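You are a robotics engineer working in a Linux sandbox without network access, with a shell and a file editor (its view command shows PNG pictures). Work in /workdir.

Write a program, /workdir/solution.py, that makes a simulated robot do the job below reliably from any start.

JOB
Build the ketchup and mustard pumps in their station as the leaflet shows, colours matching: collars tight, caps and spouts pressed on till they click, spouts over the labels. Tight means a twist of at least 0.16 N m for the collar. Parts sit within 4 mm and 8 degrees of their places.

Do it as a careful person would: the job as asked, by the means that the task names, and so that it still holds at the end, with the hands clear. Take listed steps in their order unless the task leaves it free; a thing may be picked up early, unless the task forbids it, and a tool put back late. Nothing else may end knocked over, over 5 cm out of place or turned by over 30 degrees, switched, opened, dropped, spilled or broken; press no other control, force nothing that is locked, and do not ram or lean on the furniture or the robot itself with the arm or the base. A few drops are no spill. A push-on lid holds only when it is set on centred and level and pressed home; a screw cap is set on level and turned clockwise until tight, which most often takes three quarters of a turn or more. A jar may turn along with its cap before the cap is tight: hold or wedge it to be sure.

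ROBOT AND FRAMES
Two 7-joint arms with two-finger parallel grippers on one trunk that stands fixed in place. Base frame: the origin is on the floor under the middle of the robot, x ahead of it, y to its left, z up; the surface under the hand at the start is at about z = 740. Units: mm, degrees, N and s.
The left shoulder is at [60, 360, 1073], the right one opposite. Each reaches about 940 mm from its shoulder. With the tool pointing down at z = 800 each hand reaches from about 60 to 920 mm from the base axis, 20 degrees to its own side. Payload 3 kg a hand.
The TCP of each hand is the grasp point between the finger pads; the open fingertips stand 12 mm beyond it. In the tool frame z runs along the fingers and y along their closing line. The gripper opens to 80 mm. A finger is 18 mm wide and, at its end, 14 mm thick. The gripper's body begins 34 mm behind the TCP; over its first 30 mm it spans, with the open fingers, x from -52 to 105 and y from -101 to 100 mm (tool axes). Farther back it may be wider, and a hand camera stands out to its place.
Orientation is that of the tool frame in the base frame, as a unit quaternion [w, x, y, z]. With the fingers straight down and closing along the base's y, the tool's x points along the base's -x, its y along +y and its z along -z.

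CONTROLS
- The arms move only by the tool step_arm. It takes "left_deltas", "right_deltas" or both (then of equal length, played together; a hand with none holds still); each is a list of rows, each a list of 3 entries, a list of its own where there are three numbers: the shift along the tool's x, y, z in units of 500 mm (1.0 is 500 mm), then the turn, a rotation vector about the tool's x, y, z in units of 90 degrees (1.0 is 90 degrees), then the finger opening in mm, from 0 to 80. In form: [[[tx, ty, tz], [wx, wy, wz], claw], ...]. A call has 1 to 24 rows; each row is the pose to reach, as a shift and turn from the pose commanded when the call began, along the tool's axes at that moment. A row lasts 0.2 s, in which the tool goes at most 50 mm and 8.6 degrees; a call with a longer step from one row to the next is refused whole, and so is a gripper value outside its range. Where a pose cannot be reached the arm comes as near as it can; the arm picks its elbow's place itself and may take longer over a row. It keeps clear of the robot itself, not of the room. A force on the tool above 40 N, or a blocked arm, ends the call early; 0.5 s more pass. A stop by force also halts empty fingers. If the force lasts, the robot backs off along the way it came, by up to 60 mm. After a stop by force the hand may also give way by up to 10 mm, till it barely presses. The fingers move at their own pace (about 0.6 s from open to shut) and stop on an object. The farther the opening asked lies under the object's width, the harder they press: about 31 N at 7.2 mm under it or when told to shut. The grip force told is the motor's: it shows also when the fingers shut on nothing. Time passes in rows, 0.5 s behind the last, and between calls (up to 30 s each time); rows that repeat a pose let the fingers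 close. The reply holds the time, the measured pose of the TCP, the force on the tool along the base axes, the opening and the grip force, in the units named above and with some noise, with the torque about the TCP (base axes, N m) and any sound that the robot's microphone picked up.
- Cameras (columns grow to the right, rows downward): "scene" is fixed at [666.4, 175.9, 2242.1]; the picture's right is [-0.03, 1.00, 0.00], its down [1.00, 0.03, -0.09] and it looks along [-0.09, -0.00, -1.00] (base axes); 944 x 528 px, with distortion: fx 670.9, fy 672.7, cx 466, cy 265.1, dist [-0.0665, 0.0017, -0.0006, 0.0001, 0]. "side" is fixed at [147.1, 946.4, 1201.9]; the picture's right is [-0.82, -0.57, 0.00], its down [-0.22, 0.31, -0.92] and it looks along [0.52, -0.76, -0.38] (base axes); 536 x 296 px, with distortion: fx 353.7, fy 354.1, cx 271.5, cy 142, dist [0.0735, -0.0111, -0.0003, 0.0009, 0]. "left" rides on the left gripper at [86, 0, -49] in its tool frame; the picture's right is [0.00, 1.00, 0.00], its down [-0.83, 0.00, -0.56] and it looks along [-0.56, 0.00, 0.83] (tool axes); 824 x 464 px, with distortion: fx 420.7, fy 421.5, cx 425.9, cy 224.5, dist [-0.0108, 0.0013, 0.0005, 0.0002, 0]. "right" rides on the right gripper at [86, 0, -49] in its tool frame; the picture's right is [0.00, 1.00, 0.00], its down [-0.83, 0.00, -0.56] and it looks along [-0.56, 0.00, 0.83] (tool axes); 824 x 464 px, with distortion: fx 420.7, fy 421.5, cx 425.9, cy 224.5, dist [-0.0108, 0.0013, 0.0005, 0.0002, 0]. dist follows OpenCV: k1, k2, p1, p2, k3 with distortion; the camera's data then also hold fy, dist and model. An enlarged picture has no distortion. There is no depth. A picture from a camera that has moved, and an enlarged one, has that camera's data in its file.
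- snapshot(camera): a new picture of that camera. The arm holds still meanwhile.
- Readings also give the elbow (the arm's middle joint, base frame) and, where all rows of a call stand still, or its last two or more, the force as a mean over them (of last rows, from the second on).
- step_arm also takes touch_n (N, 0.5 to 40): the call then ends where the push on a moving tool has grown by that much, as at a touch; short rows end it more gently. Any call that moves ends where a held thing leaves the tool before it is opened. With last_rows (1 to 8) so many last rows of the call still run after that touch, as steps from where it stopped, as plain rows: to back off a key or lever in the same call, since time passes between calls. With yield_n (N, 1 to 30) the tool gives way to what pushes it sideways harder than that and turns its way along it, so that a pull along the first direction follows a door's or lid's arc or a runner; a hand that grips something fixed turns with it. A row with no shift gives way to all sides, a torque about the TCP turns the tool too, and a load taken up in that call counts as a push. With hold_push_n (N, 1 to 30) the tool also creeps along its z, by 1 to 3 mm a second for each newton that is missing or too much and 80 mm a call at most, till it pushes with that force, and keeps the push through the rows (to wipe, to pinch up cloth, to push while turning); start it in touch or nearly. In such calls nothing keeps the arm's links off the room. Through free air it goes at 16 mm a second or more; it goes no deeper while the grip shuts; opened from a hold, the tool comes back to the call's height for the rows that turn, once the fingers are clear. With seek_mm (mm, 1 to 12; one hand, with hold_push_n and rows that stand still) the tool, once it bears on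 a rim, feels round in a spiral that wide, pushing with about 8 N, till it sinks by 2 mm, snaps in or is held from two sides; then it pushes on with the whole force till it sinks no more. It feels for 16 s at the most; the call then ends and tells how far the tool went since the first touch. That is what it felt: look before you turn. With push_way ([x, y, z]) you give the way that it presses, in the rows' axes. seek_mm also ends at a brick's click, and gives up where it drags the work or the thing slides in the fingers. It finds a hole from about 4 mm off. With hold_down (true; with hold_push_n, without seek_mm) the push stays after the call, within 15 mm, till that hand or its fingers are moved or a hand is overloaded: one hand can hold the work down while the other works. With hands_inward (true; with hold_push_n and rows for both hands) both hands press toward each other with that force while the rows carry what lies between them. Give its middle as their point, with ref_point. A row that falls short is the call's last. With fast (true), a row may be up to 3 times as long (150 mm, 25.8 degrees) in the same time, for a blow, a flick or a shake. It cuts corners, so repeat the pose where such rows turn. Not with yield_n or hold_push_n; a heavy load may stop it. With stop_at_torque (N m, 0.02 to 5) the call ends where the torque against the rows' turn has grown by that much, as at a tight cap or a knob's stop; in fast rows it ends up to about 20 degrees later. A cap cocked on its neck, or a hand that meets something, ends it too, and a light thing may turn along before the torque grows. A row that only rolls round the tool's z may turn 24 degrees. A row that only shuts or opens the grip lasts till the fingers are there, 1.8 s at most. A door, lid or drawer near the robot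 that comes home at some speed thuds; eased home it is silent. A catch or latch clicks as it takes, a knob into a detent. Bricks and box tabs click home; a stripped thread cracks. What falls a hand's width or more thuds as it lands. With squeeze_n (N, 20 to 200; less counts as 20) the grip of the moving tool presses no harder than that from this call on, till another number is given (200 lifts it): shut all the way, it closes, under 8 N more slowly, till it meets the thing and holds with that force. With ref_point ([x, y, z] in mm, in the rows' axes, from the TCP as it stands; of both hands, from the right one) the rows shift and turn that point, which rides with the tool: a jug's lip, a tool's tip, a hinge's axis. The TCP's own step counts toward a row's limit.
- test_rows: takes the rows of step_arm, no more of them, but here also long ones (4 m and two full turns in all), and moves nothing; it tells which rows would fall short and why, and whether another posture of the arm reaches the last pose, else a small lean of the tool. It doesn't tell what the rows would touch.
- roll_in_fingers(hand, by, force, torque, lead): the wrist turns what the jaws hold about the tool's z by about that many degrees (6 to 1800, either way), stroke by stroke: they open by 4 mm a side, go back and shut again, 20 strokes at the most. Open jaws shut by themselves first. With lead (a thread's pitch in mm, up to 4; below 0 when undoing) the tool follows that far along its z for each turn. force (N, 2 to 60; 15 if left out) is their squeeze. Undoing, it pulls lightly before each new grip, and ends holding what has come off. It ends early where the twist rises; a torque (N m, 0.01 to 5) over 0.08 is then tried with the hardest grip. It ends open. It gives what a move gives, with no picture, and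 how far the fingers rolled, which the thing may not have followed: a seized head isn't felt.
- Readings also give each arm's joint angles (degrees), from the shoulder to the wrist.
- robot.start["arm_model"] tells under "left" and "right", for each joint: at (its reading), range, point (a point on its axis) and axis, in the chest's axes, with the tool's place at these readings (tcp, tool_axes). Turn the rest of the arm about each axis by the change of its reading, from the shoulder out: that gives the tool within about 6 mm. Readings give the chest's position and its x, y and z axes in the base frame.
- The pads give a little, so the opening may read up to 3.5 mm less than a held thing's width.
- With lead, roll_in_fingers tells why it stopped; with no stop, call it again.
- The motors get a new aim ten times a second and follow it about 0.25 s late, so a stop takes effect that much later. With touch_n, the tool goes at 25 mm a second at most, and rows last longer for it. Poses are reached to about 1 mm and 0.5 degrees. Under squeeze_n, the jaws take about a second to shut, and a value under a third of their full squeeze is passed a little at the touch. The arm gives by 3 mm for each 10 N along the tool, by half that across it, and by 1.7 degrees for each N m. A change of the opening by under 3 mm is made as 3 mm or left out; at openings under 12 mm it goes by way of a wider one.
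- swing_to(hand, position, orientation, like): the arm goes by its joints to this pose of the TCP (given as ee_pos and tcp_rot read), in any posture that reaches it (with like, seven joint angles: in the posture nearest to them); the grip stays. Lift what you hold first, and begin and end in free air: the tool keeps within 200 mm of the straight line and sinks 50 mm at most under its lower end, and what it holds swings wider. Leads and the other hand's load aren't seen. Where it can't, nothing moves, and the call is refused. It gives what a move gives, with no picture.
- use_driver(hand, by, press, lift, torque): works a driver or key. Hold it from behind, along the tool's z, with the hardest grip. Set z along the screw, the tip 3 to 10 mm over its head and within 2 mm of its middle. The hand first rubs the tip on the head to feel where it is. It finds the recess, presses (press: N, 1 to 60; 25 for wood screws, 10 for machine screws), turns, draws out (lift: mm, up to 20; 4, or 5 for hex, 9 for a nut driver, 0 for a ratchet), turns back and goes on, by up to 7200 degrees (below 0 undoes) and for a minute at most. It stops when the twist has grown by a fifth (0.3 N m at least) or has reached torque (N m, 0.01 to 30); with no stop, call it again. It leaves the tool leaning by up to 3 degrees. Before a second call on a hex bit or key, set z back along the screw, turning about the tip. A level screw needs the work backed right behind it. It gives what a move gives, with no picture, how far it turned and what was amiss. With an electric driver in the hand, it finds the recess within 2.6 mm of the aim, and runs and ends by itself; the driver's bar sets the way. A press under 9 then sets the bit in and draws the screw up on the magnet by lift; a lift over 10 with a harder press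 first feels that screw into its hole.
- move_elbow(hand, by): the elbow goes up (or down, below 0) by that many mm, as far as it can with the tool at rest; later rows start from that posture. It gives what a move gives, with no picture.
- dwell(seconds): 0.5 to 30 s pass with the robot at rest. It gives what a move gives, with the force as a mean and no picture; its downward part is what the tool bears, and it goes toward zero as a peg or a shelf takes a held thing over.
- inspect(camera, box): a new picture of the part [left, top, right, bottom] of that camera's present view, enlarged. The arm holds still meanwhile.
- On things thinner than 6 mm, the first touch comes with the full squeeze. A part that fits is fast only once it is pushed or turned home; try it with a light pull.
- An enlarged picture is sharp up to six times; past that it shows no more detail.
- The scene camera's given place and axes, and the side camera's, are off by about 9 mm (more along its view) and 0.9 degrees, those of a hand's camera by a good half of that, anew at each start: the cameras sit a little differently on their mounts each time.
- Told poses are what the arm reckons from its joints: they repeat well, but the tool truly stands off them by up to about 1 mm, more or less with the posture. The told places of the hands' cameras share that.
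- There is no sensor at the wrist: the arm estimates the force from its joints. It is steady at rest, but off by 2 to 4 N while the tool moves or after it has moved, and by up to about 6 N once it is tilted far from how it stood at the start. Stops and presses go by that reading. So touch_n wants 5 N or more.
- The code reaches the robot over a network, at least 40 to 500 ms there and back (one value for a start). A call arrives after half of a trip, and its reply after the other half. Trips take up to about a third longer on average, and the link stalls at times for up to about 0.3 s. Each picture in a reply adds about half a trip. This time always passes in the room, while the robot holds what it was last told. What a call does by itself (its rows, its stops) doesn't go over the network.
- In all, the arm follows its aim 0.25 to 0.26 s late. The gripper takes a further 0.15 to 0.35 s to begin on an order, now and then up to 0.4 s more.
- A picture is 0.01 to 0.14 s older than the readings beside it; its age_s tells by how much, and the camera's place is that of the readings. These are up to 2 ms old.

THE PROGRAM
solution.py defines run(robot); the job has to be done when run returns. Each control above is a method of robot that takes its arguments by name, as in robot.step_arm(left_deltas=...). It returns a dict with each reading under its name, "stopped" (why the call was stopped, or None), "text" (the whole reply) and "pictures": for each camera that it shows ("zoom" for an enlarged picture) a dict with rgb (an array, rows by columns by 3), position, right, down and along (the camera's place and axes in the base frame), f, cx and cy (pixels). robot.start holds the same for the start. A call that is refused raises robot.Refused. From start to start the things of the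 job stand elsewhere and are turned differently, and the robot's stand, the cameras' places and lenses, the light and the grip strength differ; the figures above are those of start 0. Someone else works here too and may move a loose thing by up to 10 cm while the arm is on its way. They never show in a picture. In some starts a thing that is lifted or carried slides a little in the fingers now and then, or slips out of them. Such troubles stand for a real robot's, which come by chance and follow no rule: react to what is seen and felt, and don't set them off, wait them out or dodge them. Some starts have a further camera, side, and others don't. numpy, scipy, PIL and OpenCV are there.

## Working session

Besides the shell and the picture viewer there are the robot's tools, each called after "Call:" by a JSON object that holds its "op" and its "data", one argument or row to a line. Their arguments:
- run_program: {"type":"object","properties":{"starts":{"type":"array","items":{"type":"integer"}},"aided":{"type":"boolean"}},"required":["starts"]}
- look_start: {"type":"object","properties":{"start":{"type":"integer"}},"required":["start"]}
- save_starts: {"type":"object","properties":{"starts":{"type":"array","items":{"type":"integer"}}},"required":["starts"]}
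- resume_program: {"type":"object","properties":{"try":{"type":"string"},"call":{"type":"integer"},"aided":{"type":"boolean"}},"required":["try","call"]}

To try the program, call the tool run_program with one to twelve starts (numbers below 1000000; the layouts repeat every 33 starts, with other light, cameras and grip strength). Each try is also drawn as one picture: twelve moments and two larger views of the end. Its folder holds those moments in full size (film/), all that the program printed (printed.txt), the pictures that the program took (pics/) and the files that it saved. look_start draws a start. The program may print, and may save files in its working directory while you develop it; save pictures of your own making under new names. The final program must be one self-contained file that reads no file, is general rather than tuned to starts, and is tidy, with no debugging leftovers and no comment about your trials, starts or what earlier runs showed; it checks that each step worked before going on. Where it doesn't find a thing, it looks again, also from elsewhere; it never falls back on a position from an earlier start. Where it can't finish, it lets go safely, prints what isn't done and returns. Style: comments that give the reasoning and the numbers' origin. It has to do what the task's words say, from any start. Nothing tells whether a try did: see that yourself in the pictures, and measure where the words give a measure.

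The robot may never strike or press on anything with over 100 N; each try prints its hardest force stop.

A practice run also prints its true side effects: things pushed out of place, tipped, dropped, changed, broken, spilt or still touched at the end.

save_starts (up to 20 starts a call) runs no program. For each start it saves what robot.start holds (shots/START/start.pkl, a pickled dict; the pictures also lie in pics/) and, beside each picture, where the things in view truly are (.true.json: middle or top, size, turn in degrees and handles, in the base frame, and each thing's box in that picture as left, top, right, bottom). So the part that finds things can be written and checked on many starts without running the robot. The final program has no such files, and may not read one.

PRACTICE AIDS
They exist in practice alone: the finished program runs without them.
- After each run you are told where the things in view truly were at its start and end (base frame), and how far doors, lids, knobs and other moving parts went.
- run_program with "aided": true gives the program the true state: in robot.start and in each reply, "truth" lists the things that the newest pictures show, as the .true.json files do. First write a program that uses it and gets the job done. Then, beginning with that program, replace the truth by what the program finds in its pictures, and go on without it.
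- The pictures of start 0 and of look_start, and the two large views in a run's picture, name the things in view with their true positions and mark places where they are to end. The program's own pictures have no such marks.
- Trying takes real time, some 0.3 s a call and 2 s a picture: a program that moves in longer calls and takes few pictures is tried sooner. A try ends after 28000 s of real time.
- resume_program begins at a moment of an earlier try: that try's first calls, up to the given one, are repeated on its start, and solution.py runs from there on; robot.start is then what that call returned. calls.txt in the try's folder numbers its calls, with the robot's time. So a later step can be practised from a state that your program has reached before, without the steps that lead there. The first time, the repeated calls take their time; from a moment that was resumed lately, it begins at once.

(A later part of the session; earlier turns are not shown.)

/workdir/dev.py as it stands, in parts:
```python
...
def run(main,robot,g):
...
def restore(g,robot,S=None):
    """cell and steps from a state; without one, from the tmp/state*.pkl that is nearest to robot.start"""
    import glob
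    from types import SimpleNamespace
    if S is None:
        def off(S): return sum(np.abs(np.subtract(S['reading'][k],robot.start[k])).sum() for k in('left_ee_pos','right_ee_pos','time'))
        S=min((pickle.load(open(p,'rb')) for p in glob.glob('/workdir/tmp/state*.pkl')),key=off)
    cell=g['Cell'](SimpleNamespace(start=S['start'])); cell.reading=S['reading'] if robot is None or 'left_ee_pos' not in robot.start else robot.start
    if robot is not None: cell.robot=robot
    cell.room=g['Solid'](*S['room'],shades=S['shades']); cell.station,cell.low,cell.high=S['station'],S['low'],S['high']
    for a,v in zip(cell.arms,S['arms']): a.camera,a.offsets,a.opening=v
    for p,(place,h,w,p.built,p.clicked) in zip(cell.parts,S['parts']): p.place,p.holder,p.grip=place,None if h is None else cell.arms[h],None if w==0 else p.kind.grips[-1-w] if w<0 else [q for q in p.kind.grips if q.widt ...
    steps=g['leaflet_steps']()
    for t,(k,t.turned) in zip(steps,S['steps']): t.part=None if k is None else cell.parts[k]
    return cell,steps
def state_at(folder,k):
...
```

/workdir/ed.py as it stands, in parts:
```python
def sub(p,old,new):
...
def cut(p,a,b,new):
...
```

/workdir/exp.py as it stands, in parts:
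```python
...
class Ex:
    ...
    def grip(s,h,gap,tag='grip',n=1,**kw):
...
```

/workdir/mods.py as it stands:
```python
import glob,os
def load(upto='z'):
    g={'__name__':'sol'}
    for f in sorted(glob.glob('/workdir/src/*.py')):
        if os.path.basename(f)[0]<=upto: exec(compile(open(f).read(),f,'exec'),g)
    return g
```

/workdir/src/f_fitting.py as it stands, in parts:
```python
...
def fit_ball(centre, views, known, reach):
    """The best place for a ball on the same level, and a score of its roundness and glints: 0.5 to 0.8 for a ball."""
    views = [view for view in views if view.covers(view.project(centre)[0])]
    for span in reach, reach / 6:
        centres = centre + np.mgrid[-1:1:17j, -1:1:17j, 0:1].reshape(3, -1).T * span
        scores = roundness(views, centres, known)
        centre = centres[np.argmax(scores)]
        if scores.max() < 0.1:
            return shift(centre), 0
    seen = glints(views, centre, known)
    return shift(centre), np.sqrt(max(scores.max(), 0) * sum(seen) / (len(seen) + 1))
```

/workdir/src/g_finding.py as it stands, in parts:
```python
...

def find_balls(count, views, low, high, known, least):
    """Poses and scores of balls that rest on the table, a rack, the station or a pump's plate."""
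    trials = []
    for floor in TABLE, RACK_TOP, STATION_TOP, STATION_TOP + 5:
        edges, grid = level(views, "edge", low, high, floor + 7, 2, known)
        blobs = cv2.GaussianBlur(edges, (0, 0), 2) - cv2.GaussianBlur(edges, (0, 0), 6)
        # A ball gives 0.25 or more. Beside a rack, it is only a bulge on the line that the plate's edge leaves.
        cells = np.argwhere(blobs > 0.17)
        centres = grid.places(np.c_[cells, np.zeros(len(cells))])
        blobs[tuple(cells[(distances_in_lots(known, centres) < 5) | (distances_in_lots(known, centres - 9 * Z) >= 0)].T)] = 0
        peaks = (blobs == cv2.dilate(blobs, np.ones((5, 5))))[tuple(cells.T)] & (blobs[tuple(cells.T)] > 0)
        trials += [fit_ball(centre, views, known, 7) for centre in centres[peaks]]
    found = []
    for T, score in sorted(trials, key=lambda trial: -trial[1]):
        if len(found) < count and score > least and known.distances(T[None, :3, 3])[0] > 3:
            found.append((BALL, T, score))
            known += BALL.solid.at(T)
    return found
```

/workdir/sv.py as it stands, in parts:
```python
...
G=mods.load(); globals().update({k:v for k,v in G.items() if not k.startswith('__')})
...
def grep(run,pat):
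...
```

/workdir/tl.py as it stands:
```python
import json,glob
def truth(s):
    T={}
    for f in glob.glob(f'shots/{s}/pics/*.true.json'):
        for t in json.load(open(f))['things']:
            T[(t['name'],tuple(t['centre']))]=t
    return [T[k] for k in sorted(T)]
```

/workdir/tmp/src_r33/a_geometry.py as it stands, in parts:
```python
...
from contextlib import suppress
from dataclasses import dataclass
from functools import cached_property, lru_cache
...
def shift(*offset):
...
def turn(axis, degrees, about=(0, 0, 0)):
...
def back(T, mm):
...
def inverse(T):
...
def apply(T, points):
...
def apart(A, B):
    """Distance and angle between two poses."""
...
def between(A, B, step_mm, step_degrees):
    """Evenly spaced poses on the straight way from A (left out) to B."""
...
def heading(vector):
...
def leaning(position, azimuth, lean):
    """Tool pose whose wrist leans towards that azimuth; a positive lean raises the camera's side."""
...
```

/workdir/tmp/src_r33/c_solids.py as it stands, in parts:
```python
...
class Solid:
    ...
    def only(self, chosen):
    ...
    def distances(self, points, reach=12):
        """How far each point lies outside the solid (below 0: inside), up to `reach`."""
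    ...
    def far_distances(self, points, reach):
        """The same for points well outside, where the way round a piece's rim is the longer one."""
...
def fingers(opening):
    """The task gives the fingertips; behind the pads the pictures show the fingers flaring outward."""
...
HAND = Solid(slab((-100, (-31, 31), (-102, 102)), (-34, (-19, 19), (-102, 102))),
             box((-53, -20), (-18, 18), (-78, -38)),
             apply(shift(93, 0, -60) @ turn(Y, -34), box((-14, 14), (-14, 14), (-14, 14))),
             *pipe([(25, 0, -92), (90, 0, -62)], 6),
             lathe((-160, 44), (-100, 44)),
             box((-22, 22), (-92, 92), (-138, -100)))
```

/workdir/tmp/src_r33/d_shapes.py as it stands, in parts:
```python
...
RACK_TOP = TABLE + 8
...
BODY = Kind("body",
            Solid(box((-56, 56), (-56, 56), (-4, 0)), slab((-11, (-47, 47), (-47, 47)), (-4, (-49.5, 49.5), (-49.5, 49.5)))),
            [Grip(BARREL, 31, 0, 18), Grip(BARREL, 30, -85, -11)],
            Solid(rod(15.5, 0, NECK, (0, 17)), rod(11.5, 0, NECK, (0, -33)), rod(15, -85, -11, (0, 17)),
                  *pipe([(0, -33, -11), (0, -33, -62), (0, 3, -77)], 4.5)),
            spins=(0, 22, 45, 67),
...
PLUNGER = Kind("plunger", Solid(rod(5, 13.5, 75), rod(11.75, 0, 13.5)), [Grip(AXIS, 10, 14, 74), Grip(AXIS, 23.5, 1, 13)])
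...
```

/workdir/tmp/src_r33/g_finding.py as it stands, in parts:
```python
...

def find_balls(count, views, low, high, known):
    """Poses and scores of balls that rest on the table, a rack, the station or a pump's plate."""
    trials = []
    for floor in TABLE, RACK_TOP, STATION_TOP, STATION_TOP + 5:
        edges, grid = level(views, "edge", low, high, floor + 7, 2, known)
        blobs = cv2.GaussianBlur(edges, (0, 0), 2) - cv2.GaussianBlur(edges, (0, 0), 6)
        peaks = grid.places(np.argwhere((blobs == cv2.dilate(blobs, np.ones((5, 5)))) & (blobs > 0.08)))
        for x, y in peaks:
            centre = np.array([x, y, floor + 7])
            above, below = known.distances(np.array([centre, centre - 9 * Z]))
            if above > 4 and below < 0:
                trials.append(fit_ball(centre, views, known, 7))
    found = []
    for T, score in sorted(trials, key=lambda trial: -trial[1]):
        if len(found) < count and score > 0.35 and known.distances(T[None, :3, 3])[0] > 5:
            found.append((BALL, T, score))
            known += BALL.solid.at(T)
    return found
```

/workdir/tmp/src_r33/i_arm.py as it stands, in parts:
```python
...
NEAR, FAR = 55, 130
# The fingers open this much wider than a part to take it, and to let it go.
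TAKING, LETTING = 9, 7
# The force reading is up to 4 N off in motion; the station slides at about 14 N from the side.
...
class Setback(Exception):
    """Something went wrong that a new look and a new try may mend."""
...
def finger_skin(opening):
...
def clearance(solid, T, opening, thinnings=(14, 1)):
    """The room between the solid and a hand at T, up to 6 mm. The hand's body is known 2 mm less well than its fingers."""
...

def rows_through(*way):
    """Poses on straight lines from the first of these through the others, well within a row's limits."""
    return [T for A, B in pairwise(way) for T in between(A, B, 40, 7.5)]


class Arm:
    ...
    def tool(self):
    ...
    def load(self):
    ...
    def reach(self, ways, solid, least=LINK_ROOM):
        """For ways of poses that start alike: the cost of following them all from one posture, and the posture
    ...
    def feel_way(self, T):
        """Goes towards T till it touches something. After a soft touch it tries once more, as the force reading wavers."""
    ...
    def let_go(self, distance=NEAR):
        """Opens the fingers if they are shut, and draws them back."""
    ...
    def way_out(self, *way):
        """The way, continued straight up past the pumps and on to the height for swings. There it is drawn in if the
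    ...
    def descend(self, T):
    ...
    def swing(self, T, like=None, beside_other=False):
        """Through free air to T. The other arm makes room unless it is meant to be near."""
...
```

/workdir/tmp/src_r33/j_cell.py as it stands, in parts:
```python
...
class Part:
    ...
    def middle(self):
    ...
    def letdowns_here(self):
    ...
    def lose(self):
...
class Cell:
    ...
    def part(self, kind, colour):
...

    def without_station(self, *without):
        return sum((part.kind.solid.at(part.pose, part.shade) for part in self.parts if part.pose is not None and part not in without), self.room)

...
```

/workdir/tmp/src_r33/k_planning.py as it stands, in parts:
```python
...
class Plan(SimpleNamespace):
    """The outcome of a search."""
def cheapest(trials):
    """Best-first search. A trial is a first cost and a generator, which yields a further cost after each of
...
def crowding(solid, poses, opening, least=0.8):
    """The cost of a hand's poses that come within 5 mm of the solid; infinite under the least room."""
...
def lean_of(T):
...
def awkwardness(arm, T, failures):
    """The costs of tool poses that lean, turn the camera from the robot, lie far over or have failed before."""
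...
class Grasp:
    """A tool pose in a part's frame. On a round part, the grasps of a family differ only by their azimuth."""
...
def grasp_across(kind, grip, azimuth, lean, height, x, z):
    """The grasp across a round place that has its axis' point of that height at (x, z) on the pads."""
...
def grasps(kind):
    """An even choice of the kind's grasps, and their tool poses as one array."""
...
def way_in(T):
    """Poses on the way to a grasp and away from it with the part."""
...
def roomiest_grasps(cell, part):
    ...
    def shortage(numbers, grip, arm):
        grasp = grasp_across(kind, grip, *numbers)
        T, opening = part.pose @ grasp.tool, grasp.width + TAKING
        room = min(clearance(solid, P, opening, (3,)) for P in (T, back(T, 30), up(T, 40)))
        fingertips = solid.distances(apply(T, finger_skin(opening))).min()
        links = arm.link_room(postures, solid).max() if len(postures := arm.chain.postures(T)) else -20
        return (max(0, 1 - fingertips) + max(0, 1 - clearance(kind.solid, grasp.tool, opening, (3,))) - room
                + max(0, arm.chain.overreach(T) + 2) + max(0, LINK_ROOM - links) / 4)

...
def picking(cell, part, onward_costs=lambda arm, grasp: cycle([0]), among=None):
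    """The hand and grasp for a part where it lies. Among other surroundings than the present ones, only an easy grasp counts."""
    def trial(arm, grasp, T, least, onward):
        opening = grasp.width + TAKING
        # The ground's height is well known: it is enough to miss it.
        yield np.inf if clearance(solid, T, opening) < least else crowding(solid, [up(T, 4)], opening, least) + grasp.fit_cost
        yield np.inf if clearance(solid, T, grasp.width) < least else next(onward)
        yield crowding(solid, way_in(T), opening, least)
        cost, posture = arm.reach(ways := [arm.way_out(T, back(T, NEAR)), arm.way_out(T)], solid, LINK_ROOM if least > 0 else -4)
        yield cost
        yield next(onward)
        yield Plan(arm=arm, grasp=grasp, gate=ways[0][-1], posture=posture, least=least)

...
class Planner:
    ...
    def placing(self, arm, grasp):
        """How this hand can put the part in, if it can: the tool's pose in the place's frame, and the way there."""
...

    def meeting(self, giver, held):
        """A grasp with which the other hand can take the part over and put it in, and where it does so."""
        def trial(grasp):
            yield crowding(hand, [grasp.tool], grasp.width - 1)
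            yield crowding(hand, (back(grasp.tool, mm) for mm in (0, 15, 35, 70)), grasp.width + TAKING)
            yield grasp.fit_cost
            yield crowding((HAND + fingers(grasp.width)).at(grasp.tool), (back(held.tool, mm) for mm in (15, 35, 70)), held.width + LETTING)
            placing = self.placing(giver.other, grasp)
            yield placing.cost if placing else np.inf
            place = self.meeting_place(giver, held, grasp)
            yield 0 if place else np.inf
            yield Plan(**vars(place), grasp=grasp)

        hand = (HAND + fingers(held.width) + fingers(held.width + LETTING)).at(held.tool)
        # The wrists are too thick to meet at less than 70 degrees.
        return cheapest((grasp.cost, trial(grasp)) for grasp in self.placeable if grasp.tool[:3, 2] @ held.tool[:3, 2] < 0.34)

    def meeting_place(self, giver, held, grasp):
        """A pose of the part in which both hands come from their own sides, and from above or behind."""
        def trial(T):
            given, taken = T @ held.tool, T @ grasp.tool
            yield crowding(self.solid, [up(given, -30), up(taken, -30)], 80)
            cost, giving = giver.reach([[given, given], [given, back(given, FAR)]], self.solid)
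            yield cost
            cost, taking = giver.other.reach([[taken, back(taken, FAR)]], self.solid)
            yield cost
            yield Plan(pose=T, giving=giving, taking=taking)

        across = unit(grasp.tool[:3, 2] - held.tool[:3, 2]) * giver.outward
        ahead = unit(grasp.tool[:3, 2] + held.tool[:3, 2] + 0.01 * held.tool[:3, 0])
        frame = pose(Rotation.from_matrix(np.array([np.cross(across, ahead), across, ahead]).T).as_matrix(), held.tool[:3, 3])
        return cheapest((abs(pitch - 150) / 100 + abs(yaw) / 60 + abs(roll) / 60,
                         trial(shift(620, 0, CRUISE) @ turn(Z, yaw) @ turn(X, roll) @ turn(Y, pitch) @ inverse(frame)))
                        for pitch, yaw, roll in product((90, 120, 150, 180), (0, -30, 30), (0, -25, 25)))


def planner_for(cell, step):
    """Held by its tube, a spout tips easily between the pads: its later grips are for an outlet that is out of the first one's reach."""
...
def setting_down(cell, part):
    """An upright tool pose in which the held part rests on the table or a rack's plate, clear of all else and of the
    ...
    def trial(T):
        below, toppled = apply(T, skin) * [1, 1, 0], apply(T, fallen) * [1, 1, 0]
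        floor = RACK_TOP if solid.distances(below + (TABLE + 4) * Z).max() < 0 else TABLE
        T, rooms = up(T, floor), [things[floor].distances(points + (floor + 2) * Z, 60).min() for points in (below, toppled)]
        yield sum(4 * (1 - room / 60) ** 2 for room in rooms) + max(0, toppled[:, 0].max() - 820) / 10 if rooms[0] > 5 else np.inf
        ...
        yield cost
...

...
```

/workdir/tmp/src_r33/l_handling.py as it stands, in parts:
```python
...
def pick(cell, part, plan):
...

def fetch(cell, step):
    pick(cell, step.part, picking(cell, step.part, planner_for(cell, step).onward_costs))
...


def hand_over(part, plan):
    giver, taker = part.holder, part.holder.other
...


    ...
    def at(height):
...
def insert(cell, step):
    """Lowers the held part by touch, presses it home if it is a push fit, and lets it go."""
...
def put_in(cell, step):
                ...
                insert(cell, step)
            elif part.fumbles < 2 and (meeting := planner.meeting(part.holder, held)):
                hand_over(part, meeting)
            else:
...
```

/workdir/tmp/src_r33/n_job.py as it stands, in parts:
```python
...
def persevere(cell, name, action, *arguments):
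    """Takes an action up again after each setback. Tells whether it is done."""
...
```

```bash
cd /workdir && python - <<'E'
from ed import *
sub('f_fitting.py','''        if scores.max() < 0.1:
            return shift(centre), 0
''','')
sub('g_finding.py','def find_balls(count, views, low, high, known, least):','def find_balls(count, views, low, high, known):')
sub('g_finding.py','score > least and known.distances(T[None','score > 0.44 and known.distances(T[None')
sub('f_fitting.py','0.5 to 0.8 for a ball."""','0.5 to 0.8 for a ball,\n    and up to 0.4 for other bright things."""')
sub('a_geometry.py','from dataclasses import','from copy import copy\nfrom dataclasses import')
# fingertips
sub('i_arm.py','''def rows_through(''','''def finger_room(solid, T, opening):
    return solid.distances(apply(T, finger_skin(opening))).min()


def rows_through(''')
sub('k_planning.py','''        fingertips = solid.distances(apply(T, finger_skin(opening))).min()
''','')
sub('k_planning.py','max(0, 1 - fingertips)','max(0, 1 - finger_room(solid, T, opening))')
sub('k_planning.py','''        yield np.inf if clearance(solid, T, grasp.width) < least else next(onward)''','''        yield np.inf if clearance(solid, T, grasp.width) < least or finger_room(solid, T, opening) < -1.5 else next(onward)''')
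# table edge
sub('j_cell.py','''    def without_station(''','''    def edge_room(self, points):
        """How far the points keep from the table's near edge and from its sides."""
        return min((points[:, :2] - self.low).min(), (self.high[1] - points[:, 1]).min())

    def without_station(''')
sub('k_planning.py','''        floor = RACK_TOP if solid''','''        # A part may roll on for a little way.
        edge = cell.edge_room(np.vstack([below, toppled]))
        yield (max(0, 100 - edge) / 30) ** 2 if edge > 40 else np.inf
        floor = RACK_TOP if solid''')
open('src/k_planning.py','a').write('''

def pushing(cell, part):
    """A level push with the fingertips that gets a part out of a corner, to where a hand can take it."""
    def stroke(arm, T, way, length):
        # From amid the part, the fingers go back till they are clear of it.
        rooms = np.array([finger_room(own, shift(-mm * way) @ T, PUSHING) for mm in range(0, 120, 3)])
        yield 0 if rooms.min() < -2.5 else np.inf
        T = shift(-3 * (1 + np.flatnonzero(rooms < 3)[-1]) * way) @ T
        end = shift((length + 4) * way) @ T
        yield crowding(solid + own, [T, *way_in(T)[:3]], PUSHING) + awkwardness(arm, T, part.failures)
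        yield crowding(solid, [*between(T, end, 10, 10), *way_in(T), *way_in(end)], PUSHING)
        cost, posture = arm.reach(ways := [arm.way_out(T, back(T, NEAR)), arm.way_out(T, end, back(end, NEAR))], solid)
        yield cost
        yield Plan(arm=arm, tool=T, end=end, gate=ways[0][-1], posture=posture)

    def trial(way, length):
        swept = np.vstack([skin + 3 * Z + mm * way for mm in range(0, length + 1, 10)])
        # The part may slide along a wall.
        yield 0 if solid.distances(swept).min() > least and cell.edge_room(skin + length * way) > 40 else np.inf
        # The fingertips pass low over the ground, or over a rack's plate.
        tools = [leaning((0, 0, 0), heading(way) + azimuth, lean) @ shift(0, 0, -12) for azimuth, lean in product(range(0, 360, 30), range(-45, 46, 15))]
        tools = [shift(*part.middle[:2], skin[:, 2].min() + height - apply(T, finger_skin(PUSHING))[:, 2].min()) @ T for T in tools for height in (4, 12)]
        plan = cheapest(((lean_of(T) / 55) ** 2, stroke(arm, T, way, length)) for T in tools for arm in cell.arms)
        yield plan.cost if plan else np.inf
        pushed = copy(part)
        pushed.pose = shift(length * way) @ part.pose
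        taking = picking(cell, pushed, among=solid)
        yield taking.cost if taking else np.inf
        yield plan

    solid, own, skin = cell.solid(part), part.kind.solid.at(part.pose), apply(part.pose, part.kind.skin)
    least = min(0, solid.distances(skin + 3 * Z).min()) - 2
    return cheapest((length / 100, trial(turn(Z, angle)[:3, 0], length)) for angle, length in product(range(0, 360, 10), (30, 60, 100)))
''')
sub('i_arm.py','''# The fingers open this much wider than a part to take it, and to let it go.
TAKING, LETTING = 9, 7''','''# The fingers open this much wider than a part to take it, and to let it go; they are all but shut to push it.
TAKING, LETTING, PUSHING = 9, 7, 3''')
cut('l_handling.py','def fetch(','def hand_over(','''def push(cell, part, plan):
    arm = plan.arm
    log("PUSH", part, arm.side, "cost", round(plan.cost, 1), "lean", round(lean_of(plan.tool)), plan.tool[:3, 3], plan.end[:3, 3])
    part.failures.append(plan.tool)
    arm.swing(plan.gate, plan.posture)
    arm.opening = PUSHING
    arm.descend(back(plan.tool, NEAR))
    arm.feel_way(plan.tool)
    part.lose()
    if apart(arm.tool, plan.tool)[0] < 3:
        arm.feel_way(plan.end)
    arm.let_go()


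def fetch(cell, step):
    """Takes the step's part. One that is out of the fingers' reach at a second look, or has twice escaped them, is pushed."""
    part, step.dropped = step.part, False
    plan = picking(cell, part, planner_for(cell, step).onward_costs)
    if not part.built and part.letdowns_here() > bool(plan) and (stroke := pushing(cell, part)):
        push(cell, part, stroke)
        raise Setback(f"the {part} had to be pushed out of a corner")
    pick(cell, part, plan)


''')
E
cat tmp/res.py; cat > tmp/p1.py <<'E'
import sys; sys.path.insert(0,'/workdir')
from sv import *
f='033_start24'; rec,S=load(f)
cell,steps=dev.restore(G,None,dict(S[443],start=rec[0][2])); part=cell.part(PLUNGER,'red'); print(part.pose)
t=time.time(); p=picking(cell,part); print(p and (p.cost,p.grasp.tool[:3,3],p.grasp.width),time.time()-t)
t=time.time(); p=pushing(cell,part); print(p and (p.cost,p.arm.side,lean_of(p.tool),p.tool,p.end[:3,3]),time.time()-t)
f='033_start31'; rec,S=load(f)
cell,steps=dev.restore(G,None,dict(S[197],start=rec[0][2])); part=cell.part(BODY,'red'); print(cell.low,cell.high)
p=setting_down(cell,part); print(p.cost,p.tool, apply(p.tool@part.place,BODY.skin).min(0),apply(p.tool@part.place,BODY.skin).max(0))
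E
python tmp/p1.py
```

```text
def run(robot):
    import dev
    cell, steps = dev.restore(globals(), robot)
    step = steps[15]
    step.part.place = step.part.place @ turn(Z, 6)
    carry_out(cell, step, [])
[[  0.2   0.1  -1.  694.8]
 [  1.   -0.    0.2 306.6]
 [ -0.   -1.   -0.1 754.3]
 [  0.    0.    0.    1. ]]
None 203.03923416137695
None 37.51292133331299
[ 442. -556.] [965. 756.]
9.504962826599623 [[ -0.7  -0.7   0.  792. ]
 [ -0.7   0.7   0.  614. ]
 [  0.    0.   -1.  798.7]
 [  0.    0.    0.    1. ]] [699.9 535.3 740. ] [819.8 665.8 849.2]
```

```bash
cd /workdir && uptime; cat > tmp/p2.py <<'E'
import sys; sys.path.insert(0,'/workdir')
from sv import *
f='033_start24'; rec,S=load(f)
cell,steps=dev.restore(G,None,dict(S[443],start=rec[0][2])); part=cell.part(PLUNGER,'red')
import collections
C=collections.Counter(); old=G['cheapest']
def wrap_(tr):
    for k,o in enumerate(tr):
        if not isinstance(o,Plan): C[tr.gi_code.co_qualname,k,bool(o<np.inf)]+=1
        if tr.gi_code.co_qualname=='pushing.<locals>.trial' and k>0: print(k,tr.gi_frame.f_locals['way'],tr.gi_frame.f_locals['length'],o if not isinstance(o,Plan) else 'plan')
        yield o
G['cheapest']=lambda T:old((c,wrap_(t)) for c,t in T)
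t=time.time(); p=pushing(cell,part); print(p and (p.cost,p.arm.side,lean_of(p.tool),p.tool,p.end[:3,3]),time.time()-t)
for k in sorted(C): print(k,C[k])
E
python tmp/p2.py
```

```text
 07:08:54 up 13:00,  0 users,  load average: 0.82, 1.05, 1.16
1 [1. 0. 0.] 30 inf
1 [1.  0.2 0. ] 30 inf
1 [-1.   0.2  0. ] 30 inf
1 [-1.  0.  0.] 30 0.8050413223140492
1 [1. 0. 0.] 60 inf
1 [-1.  0.  0.] 60 0.8050413223140492
2 [-1.  0.  0.] 30 inf
1 [1. 0. 0.] 100 inf
2 [-1.  0.  0.] 60 inf
None 30.70676016807556
('picking.<locals>.trial', 0, False) 976
('pushing.<locals>.stroke', 0, False) 368
('pushing.<locals>.stroke', 0, True) 1792
('pushing.<locals>.stroke', 1, False) 1767
('pushing.<locals>.stroke', 1, True) 25
('pushing.<locals>.stroke', 2, False) 23
('pushing.<locals>.stroke', 2, True) 2
('pushing.<locals>.stroke', 3, True) 2
('pushing.<locals>.trial', 0, False) 101
('pushing.<locals>.trial', 0, True) 7
('pushing.<locals>.trial', 1, False) 5
('pushing.<locals>.trial', 1, True) 2
('pushing.<locals>.trial', 2, False) 2
```

```bash
cd /workdir && python - <<'E'
from ed import *
sub('k_planning.py','''        pushed = copy(part)
        pushed.pose = shift(length * way) @ part.pose
        taking = picking(cell, pushed, among=solid)
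        yield taking.cost if taking else np.inf
        yield plan
''','''        pushed = copy(part)
        pushed.pose = shift(length * way) @ part.pose
        # Where one push isn't enough, it should get the part far from all that is tall.
        taking = picking(cell, pushed, among=solid)
        yield taking.cost if taking else 9 - tall.far_distances(skin + length * way, 60).mean() / 15
        yield plan
''')
sub('k_planning.py','''    least = min(0, solid.distances(skin + 3 * Z).min()) - 2
''','''    least, tall = min(0, solid.distances(skin + 3 * Z).min()) - 3, solid.only(solid.high[:, 2] > RACK_TOP + 1)
''')
# relay
cut('k_planning.py','    def meeting(self','    def meeting_place','''    def meeting(self, giver, held, relay=False):
        """A grasp with which the other hand can take the part over and put it in, and where it does so. In a relay
        it takes the part by its other grip, and hands it back."""
        def trial(grasp):
            yield crowding(hand, [grasp.tool], grasp.width - 1)
            yield crowding(hand, (back(grasp.tool, mm) for mm in (0, 15, 35, 70)), grasp.width + TAKING)
            yield grasp.fit_cost
            yield crowding((HAND + fingers(grasp.width)).at(grasp.tool), (back(held.tool, mm) for mm in (15, 35, 70)), held.width + LETTING)
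            onward = self.meeting(giver.other, grasp) if relay else self.placing(giver.other, grasp)
            yield onward.cost if onward else np.inf
            place = self.meeting_place(giver, held, grasp)
            yield 0 if place else np.inf
            yield Plan(**vars(place), grasp=grasp)

        hand = (HAND + fingers(held.width) + fingers(held.width + LETTING)).at(held.tool)
        choice = [grasp for grasp in grasps(self.kind)[0] if grasp.grip is not held.grip and grasp.cost < 0.5] if relay else self.placeable
        # The wrists are too thick to meet at less than 70 degrees.
        return cheapest((grasp.cost, trial(grasp)) for grasp in choice if grasp.tool[:3, 2] @ held.tool[:3, 2] < 0.34)

''')
sub('l_handling.py','''            elif part.fumbles < 2 and (meeting := planner.meeting(part.holder, held)):
''','''            # A body that is held the wrong way by its neck would need much of the table to topple on.
            elif part.fumbles < 2 and (meeting := planner.meeting(part.holder, held, relay=part.grip is BODY.grips[0])):
''')
E
python tmp/p2.py | tail -22; cat > tmp/p3.py <<'E'
import sys; sys.path.insert(0,'/workdir')
from sv import *
for f,k,c in ('033_start31',197,'red'),('033_start2',[k for _,k,l in grep('033','SETDOWN yellow body') ][0],'yellow'):
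    rec,S=load(f)
    cell,steps=dev.restore(G,None,dict(S[k],start=rec[0][2])); part=cell.part(BODY,c); step=steps[c=='yellow']; step.part=part
    P=planner_for(cell,step); held=Grasp(BODY,part.grip,inverse(part.place)); t=time.time(); print(held.tool,part.grip.width)
    m=P.meeting(part.holder,held,True); print(m and (m.cost,m.grasp.tool,m.pose),time.time()-t)
    m=P.meeting(part.holder.other,m.grasp); print(m and (m.cost,m.grasp.tool,m.pose),time.time()-t)
E
python tmp/p3.py
```

```text
2 [-1.  0.  0.] 30 7.571979260540532
1 [1. 0. 0.] 100 inf
2 [-1.  0.  0.] 60 7.1491770462423085
2 [-1.  -0.2  0. ] 30 7.838723609056468
3 [-1.  0.  0.] 60 plan
(np.float64(8.554218368556358), 'left', np.float64(29.999999999999993), array([[ -0. ,  -1. ,  -0. , 717.5],
       [ -0.9,   0. ,  -0.5, 319.5],
       [  0.5,   0. ,  -0.9, 766.9],
       [  0. ,   0. ,   0. ,   1. ]]), array([653.5, 319.5, 766.9])) 37.965845823287964
('picking.<locals>.trial', 0, False) 1448
('pushing.<locals>.stroke', 0, False) 372
('pushing.<locals>.stroke', 0, True) 2124
('pushing.<locals>.stroke', 1, False) 2097
('pushing.<locals>.stroke', 1, True) 27
('pushing.<locals>.stroke', 2, False) 24
('pushing.<locals>.stroke', 2, True) 3
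('pushing.<locals>.stroke', 3, True) 3
('pushing.<locals>.trial', 0, False) 100
('pushing.<locals>.trial', 0, True) 8
('pushing.<locals>.trial', 1, False) 5
('pushing.<locals>.trial', 1, True) 3
('pushing.<locals>.trial', 2, True) 3
Still running in the background as job /tmp/bash_jobs.1000/d75647b4b526 (pid 11747).
```

```bash
cd /workdir && cat /tmp/bash_jobs.1000/d75647b4b526/stdout | tail -12; kill -- -$(cat /tmp/bash_jobs.1000/d75647b4b526/pid); grep -h "HANDOVER.*body" runs/03*/log.txt | head; cat > tmp/p3.py <<'E'
import sys; sys.path.insert(0,'/workdir')
from sv import *
import collections
C=collections.Counter(); old=G['cheapest']; t0=time.time()
def wrap_(tr):
    for k,o in enumerate(tr):
        if not isinstance(o,Plan): C[tr.gi_code.co_qualname,k,bool(o<np.inf)]+=1
        if time.time()-t0>70:
            for k in sorted(C): print(k,C[k])
            sys.exit()
        yield o
G['cheapest']=lambda T:old((c,wrap_(t)) for c,t in T)
for f,k,c in ('033_start31',197,'red'),:
    rec,S=load(f)
    cell,steps=dev.restore(G,None,dict(S[k],start=rec[0][2])); part=cell.part(BODY,c); step=steps[c=='yellow']; step.part=part
    P=planner_for(cell,step); held=Grasp(BODY,part.grip,inverse(part.place)); t=time.time(); print(held.tool,part.grip.width,len(P.placeable),time.time()-t)
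    m=P.meeting(part.holder,held,True); print(m and (m.cost,m.grasp.tool,m.pose),time.time()-t)
E
python tmp/p3.py
```

```text
('pushing.<locals>.stroke', 0, False) 372
('pushing.<locals>.stroke', 0, True) 2124
('pushing.<locals>.stroke', 1, False) 2097
('pushing.<locals>.stroke', 1, True) 27
('pushing.<locals>.stroke', 2, False) 24
('pushing.<locals>.stroke', 2, True) 3
('pushing.<locals>.stroke', 3, True) 3
('pushing.<locals>.trial', 0, False) 100
('pushing.<locals>.trial', 0, True) 8
('pushing.<locals>.trial', 1, False) 5
('pushing.<locals>.trial', 1, True) 3
('pushing.<locals>.trial', 2, True) 3
[118 209s] HANDOVER red body rel 30 [ 0.3 18.  18.2]
[123 208s] HANDOVER yellow body rel 0 [ 0.  17.  16.5]
[139 264s] HANDOVER yellow body rel 0 [ 0.  17.  15.5]
[86 169s] HANDOVER red body rel 15 [ 0.  16.  19.4]
[139 235s] HANDOVER yellow body rel 0 [ 0.  17.  16.5]
[142 276s] HANDOVER yellow body rel 0 [ 0.  17.  15.5]
[176 347s] HANDOVER yellow body rel 30 [-0.3 18.  18.2]
[[ 0.3 -0.  -1.  -0.2]
 [-0.  -1.   0.  17. ]
 [-1.   0.  -0.3 14.7]
 [ 0.   0.   0.   1. ]] 31 1003 12.325161933898926
(np.float64(0.6772097339129144), array([[ -0.1,  -0.9,   0.5,   0. ],
       [  0.2,  -0.5,  -0.8,  17. ],
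       [  1. ,   0. ,   0.3, -33.2],
       [  0. ,   0. ,   0. ,   1. ]]), array([[  -0.5,   -0.3,    0.8,  613.2],
       [   0.8,   -0.5,    0.3,    3.9],
       [   0.3,    0.8,    0.5, 1019. ],
       [   0. ,    0. ,    0. ,    1. ]])) 34.59054112434387
```

```bash
cd /workdir && grep -h "body" runs/033_start2/log.txt | cut -c1-150; sed -i "s/for f,k,c in .*/for f,k,c in ('033_start2',[k for f,k,l in grep('033','SETDOWN yellow body') if f=='033_start2'][0]+1,'yellow'),:/" tmp/p3.py; timeout 200 python tmp/p3.py
```

```text
[81 115s] found red body [600.2 553.6 794.8] [-87.6   1.9  48.3] 0.73 ERR [-0.5  0.  -1.4] tilt 61/61 yaw 11/10.0
[81 115s] found yellow body [ 863.6 -276.   828.6] [23.7  1.3 97.1] 0.94 ERR [-0.4  0.5 -1. ] tilt 14/14 yaw -90/-90.0
[81 115s] PICK red body left cost 1.4 lean 34 rel 30 [-1.  16.7 18.2] 31 0.8
[85 150s] confirm red body [600.2 554.3 795.2] 0.88 moved [0.  0.7 0.4] ERR [0.8 1.1 0.6] tilt 61/61 yaw 11/10.0
[93 168s] carried red body ERR [ 0.7 -1.  -0.1] tilt 0/0 yaw 150/150.0
[100 180s] PLACED red body   ERR [0.7 0.8 0.5] tilt 0/0 yaw 150/151.0
[102 181s] PICK yellow body right cost 12.6 lean 16 rel 30 [ 0.  18.  18.2] 31 0.8
[106 200s] confirm yellow body [ 863.4 -275.4  829.3] 0.84 moved [0.5 0.6 0.8] ERR [ 1.   1.4 -0.1] tilt 14/14 yaw -90/-90.0
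[108 205s] SETDOWN yellow body [574.  -16.  835.6] 3.1
[137 268s] found yellow body [575.9 -17.4 794.5] [-95.5  -1.2  29.6] 0.69 ERR [-0.2 -0.  -0.4] tilt 73/73 yaw 91/91.0
[137 268s] PRINT yellow pump's body: the yellow body has to be taken anew
[137 268s] PICK yellow body left cost 1.8 lean 28 rel 45 [ 0.  15.6 18.2] 31 0.8
[142 287s] confirm yellow body [576.2 -16.8 796.1] 0.84 moved [ 0.5 -0.6 -0.2] ERR [ 0.6 -0.5 -0.8] tilt 72/73 yaw 91/91.0
[149 299s] carried yellow body ERR [ 0.3 -0.2 -1.2] tilt 0/0 yaw 151/150.0
[156 310s] PLACED yellow body   ERR [-0.2  0.8  0.5] tilt 0/0 yaw 150/150.0
[[-0.  -1.   0.  -0. ]
 [-0.9  0.   0.5 17.6]
 [-0.5  0.  -0.9 17. ]
 [ 0.   0.   0.   1. ]] 31 983 19.189932584762573
('Planner.meeting.<locals>.trial', 0, False) 2279
('Planner.meeting.<locals>.trial', 0, True) 4599
('Planner.meeting.<locals>.trial', 1, False) 3
('Planner.meeting.<locals>.trial', 1, True) 4367
('Planner.meeting.<locals>.trial', 2, False) 761
('Planner.meeting.<locals>.trial', 2, True) 3514
('Planner.meeting.<locals>.trial', 3, True) 3191
('Planner.meeting.<locals>.trial', 4, False) 2467
('Planner.meeting.<locals>.trial', 4, True) 722
('Planner.meeting.<locals>.trial', 5, True) 11
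('Planner.meeting_place.<locals>.trial', 0, True) 23
('Planner.meeting_place.<locals>.trial', 1, False) 1
('Planner.meeting_place.<locals>.trial', 1, True) 22
('Planner.meeting_place.<locals>.trial', 2, True) 17
('Planner.placing.<locals>.trial', 0, True) 318
('Planner.placing.<locals>.trial', 1, True) 318
('Planner.placing.<locals>.trial', 2, False) 144
('Planner.placing.<locals>.trial', 2, True) 174
```

```bash
cd /workdir && python - <<'E'
from ed import *
cut('k_planning.py','    def meeting(self','    def meeting_place','''    def meeting(self, giver, held):
        """A grasp with which the other hand can take the part over and put it in, and where it does so. If a body's
        neck is taken up by the giver, the other hand takes the barrel, to hand the body back in a better grasp."""
        def trial(grasp):
            yield crowding(hand, [grasp.tool], grasp.width - 1)
            yield crowding(hand, (back(grasp.tool, mm) for mm in (0, 15, 35, 70)), grasp.width + TAKING)
            yield grasp.fit_cost
            yield crowding((HAND + fingers(grasp.width)).at(grasp.tool), (back(held.tool, mm) for mm in (15, 35, 70)), held.width + LETTING)
            onward = self.meeting(giver.other, grasp) if relay else self.placing(giver.other, grasp)
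            yield onward.cost if onward else np.inf
            place = self.meeting_place(giver, held, grasp)
            yield 0 if place else np.inf
            yield Plan(**vars(place), grasp=grasp)

        hand, relay = (HAND + fingers(held.width) + fingers(held.width + LETTING)).at(held.tool), held.grip is BODY.grips[0]
        choice = self.placeable if not relay else [grasp_across(BODY, BODY.grips[1], azimuth, lean, -38, 0, 0)
                                                   for azimuth, lean in product(range(0, 360, 30), (-105, -90, 90, 105))]
        # The wrists are too thick to meet at less than 70 degrees.
        return cheapest((grasp.cost, trial(grasp)) for grasp in choice if grasp.tool[:3, 2] @ held.tool[:3, 2] < 0.34)

''')
sub('l_handling.py','''            # A body that is held the wrong way by its neck would need much of the table to topple on.
            elif part.fumbles < 2 and (meeting := planner.meeting(part.holder, held, relay=part.grip is BODY.grips[0])):
''','''            elif part.fumbles < 2 and (meeting := planner.meeting(part.holder, held)):
''')
E
sed -i 's/held,True)/held)/; s/>70:/>150:/' tmp/p3.py; timeout 200 python tmp/p3.py
```

```text
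[[-0.  -1.   0.  -0. ]
 [-0.9  0.   0.5 17.6]
 [-0.5  0.  -0.9 17. ]
 [ 0.   0.   0.   1. ]] 31 983 15.60140347480774
(np.float64(1.5226251956154981), array([[ -0. ,   1. ,  -0. ,   0. ],
       [ -0.3,  -0. ,  -1. ,  17. ],
       [ -1. ,   0. ,   0.3, -38. ],
       [  0. ,   0. ,   0. ,   1. ]]), array([[   0.9,   -0.3,   -0.4,  632.1],
       [   0. ,    0.8,   -0.6,   -3.5],
       [   0.5,    0.5,    0.7, 1019. ],
       [   0. ,    0. ,    0. ,    1. ]])) 49.33928418159485
```

```bash
cd /workdir && python - <<'E'
from ed import *
sub('k_planning.py','''    def meeting(self, giver, held):
        """A grasp with which the other hand can take the part over and put it in, and where it does so. If a body's
        neck is taken up by the giver, the other hand takes the barrel, to hand the body back in a better grasp."""''','''    def meeting(self, giver, held, relay=False):
        """A grasp with which the other hand can take the part over and put it in, and where it does so. In a relay
        it takes a body by the barrel, to hand it back in a better grasp."""''')
sub('k_planning.py','''        hand, relay = (HAND + fingers(held.width) + fingers(held.width + LETTING)).at(held.tool), held.grip is BODY.grips[0]
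''','''        hand = (HAND + fingers(held.width) + fingers(held.width + LETTING)).at(held.tool)
''')
sub('l_handling.py','''            elif part.fumbles < 2 and (meeting := planner.meeting(part.holder, held)):
''','''            # A body's neck has no room for two hands.
            elif part.fumbles < 2 and (meeting := planner.meeting(part.holder, held, relay=part.grip is BODY.grips[0])):
''')
import dev,pickle,glob,os
for p in glob.glob('tmp/state*.pkl'): os.remove(p)
pickle.dump(dev.state_at('runs/033_start24',441),open('tmp/state1.pkl','wb'))
pickle.dump(dev.state_at('runs/033_start31',196),open('tmp/state2.pkl','wb'))
open('tmp/res.py','w').write('''def run(robot):
    import dev
    cell, steps = dev.restore(globals(), robot)
    step = next(s for s in steps if s.part is None or not s.part.built)
    if step.kind is PLUNGER:
        step.part.letdowns = [step.part.middle]
    persevere(cell, step.name, carry_out, step, [])
''')
E
grep -n "^44[01]\|^19[56]" runs/033_start24/calls.txt runs/033_start31/calls.txt | cut -c1-150; python build.py dev tmp/res.py
```

```text
runs/033_start24/calls.txt:195:195 384.5 s swing_to
runs/033_start24/calls.txt:196:196 385.7 s step_arm
runs/033_start24/calls.txt:440:440 966.1 s snapshot
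runs/033_start24/calls.txt:441:441 1001.8 s swing_to
runs/033_start31/calls.txt:195:195 349.9 s step_arm
runs/033_start31/calls.txt:196:196 351.0 s step_arm
runs/033_start31/calls.txt:440:440 763.7 s swing_to
runs/033_start31/calls.txt:441:441 764.8 s dwell
2394 lines
```

Call:
{"op": "resume_program", "data": {
  "try": "033_start24",
  "call": 441,
  "aided": true
}}

```text
start 24: the program ran to its end; ended at 1415 s after 139 calls; force stops 0; side effects: none; picture: runs/034_start24/film.png
truly, at the start (base frame, mm): sauce station middle [704.0, 162.0, 787.0], turned -88.0 degrees; pump body middle [770.0, 495.0, 807.0], turned -90.0 degrees; valve ball middle [560.0, 244.0, 747.0], turned 77.0 degrees; valve ball middle [686.0, 562.0, 755.0], turned -45.0 degrees; spring middle [808.0, 108.0, 775.0], turned 148.0 degrees; plunger middle [717.0, 329.0, 785.0], turned 40.0 degrees; pump body middle [770.0, -195.0, 807.0], turned -90.0 degrees; valve ball middle [600.0, 263.0, 747.0], turned 79.0 degrees; valve ball middle [877.0, -112.0, 747.0], turned -143.0 degrees; spring middle [593.0, 85.0, 775.0], turned -167.0 degrees; plunger middle [591.0, 180.0, 777.0], turned 0.0 degrees; collar middle [519.0, 402.0, 749.0], turned -113.0 degrees; plunger cap middle [935.0, 474.0, 751.0], turned 69.0 degrees; spout middle [837.0, 373.0, 757.0], turned 20.0 degrees; collar middle [608.0, -316.0, 749.0], turned 127.0 degrees; plunger cap middle [554.0, 24.0, 751.0], turned 179.0 degrees
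truly, at the end (base frame, mm): sauce station middle [704.0, 162.0, 787.0], turned -88.0 degrees; pump body middle [700.0, 227.0, 806.0], turned -88.0 degrees; valve ball middle [721.0, 96.0, 763.0], turned 67.0 degrees; valve ball middle [716.0, 228.0, 763.0], turned 165.0 degrees; spring middle [716.0, 227.0, 796.0], turned -22.0 degrees; plunger middle [716.0, 228.0, 869.0], turned -112.0 degrees; pump body middle [705.0, 95.0, 806.0], turned -88.0 degrees; valve ball middle [600.0, 263.0, 747.0], turned 79.0 degrees; valve ball middle [667.0, -116.0, 755.0], turned 34.0 degrees; spring middle [722.0, 96.0, 796.0], turned -160.0 degrees; plunger middle [591.0, 180.0, 777.0], turned 0.0 degrees; collar middle [519.0, 402.0, 749.0], turned -113.0 degrees; plunger cap middle [598.0, 464.0, 759.0], turned -147.0 degrees; spout middle [840.0, 405.0, 754.0], turned 24.0 degrees; collar middle [608.0, -316.0, 749.0], turned 127.0 degrees; plunger cap middle [554.0, 24.0, 751.0], turned 179.0 degrees
red pump's plunger: the red plunger had to be pushed out of a corner
red pump's plunger: the left hand got no hold of the red plunger
red pump's plunger: the left hand got no hold of the red plunger
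red pump's plunger: the red plunger had to be pushed out of a corner
```

Call:
{"op": "resume_program", "data": {
  "try": "033_start31",
  "call": 196,
  "aided": true
}}

```text
start 31: the program ran to its end; ended at 438 s after 39 calls; force stops 0; side effects: none; picture: runs/035_start31/film.png
truly, at the start (base frame, mm): sauce station middle [650.0, 111.0, 787.0], turned -99.0 degrees; pump body middle [834.0, 503.0, 777.0], turned -143.0 degrees; valve ball middle [619.0, 462.0, 755.0], turned -73.0 degrees; valve ball middle [637.0, 267.0, 747.0], turned 151.0 degrees; spring middle [470.0, 345.0, 775.0], turned 174.0 degrees; plunger middle [834.0, 279.0, 777.0], turned -36.0 degrees; pump body middle [796.0, -274.0, 780.0], turned -60.0 degrees; valve ball middle [753.0, -137.0, 755.0], turned 82.0 degrees; valve ball middle [808.0, -107.0, 747.0], turned -99.0 degrees; spring middle [816.0, 87.0, 775.0], turned 175.0 degrees; plunger middle [766.0, 35.0, 777.0], turned -87.0 degrees; collar middle [777.0, 153.0, 749.0], turned -102.0 degrees; plunger cap middle [488.0, 218.0, 751.0], turned 167.0 degrees; spout middle [601.0, 572.0, 752.0], turned -145.0 degrees; collar middle [775.0, -56.0, 749.0], turned -25.0 degrees; plunger cap middle [523.0, -32.0, 751.0], turned 37.0 degrees
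truly, at the end (base frame, mm): sauce station middle [650.0, 111.0, 787.0], turned -99.0 degrees; pump body middle [659.0, 176.0, 806.0], turned -99.0 degrees; valve ball middle [619.0, 462.0, 755.0], turned -73.0 degrees; spring middle [470.0, 345.0, 775.0], turned 174.0 degrees; plunger middle [834.0, 279.0, 777.0], turned -36.0 degrees; pump body middle [798.0, -282.0, 780.0], turned -59.0 degrees; valve ball middle [755.0, -144.0, 755.0], turned 81.0 degrees; valve ball middle [808.0, -107.0, 747.0], turned -99.0 degrees; spring middle [816.0, 87.0, 775.0], turned 175.0 degrees; plunger middle [766.0, 35.0, 777.0], turned -87.0 degrees; collar middle [777.0, 153.0, 749.0], turned -102.0 degrees; plunger cap middle [488.0, 218.0, 751.0], turned 167.0 degrees; spout middle [601.0, 572.0, 752.0], turned -145.0 degrees; collar middle [775.0, -56.0, 749.0], turned -25.0 degrees; plunger cap middle [523.0, -32.0, 751.0], turned 37.0 degrees; spout middle [550.0, -256.0, 760.0], turned -113.0 degrees
```

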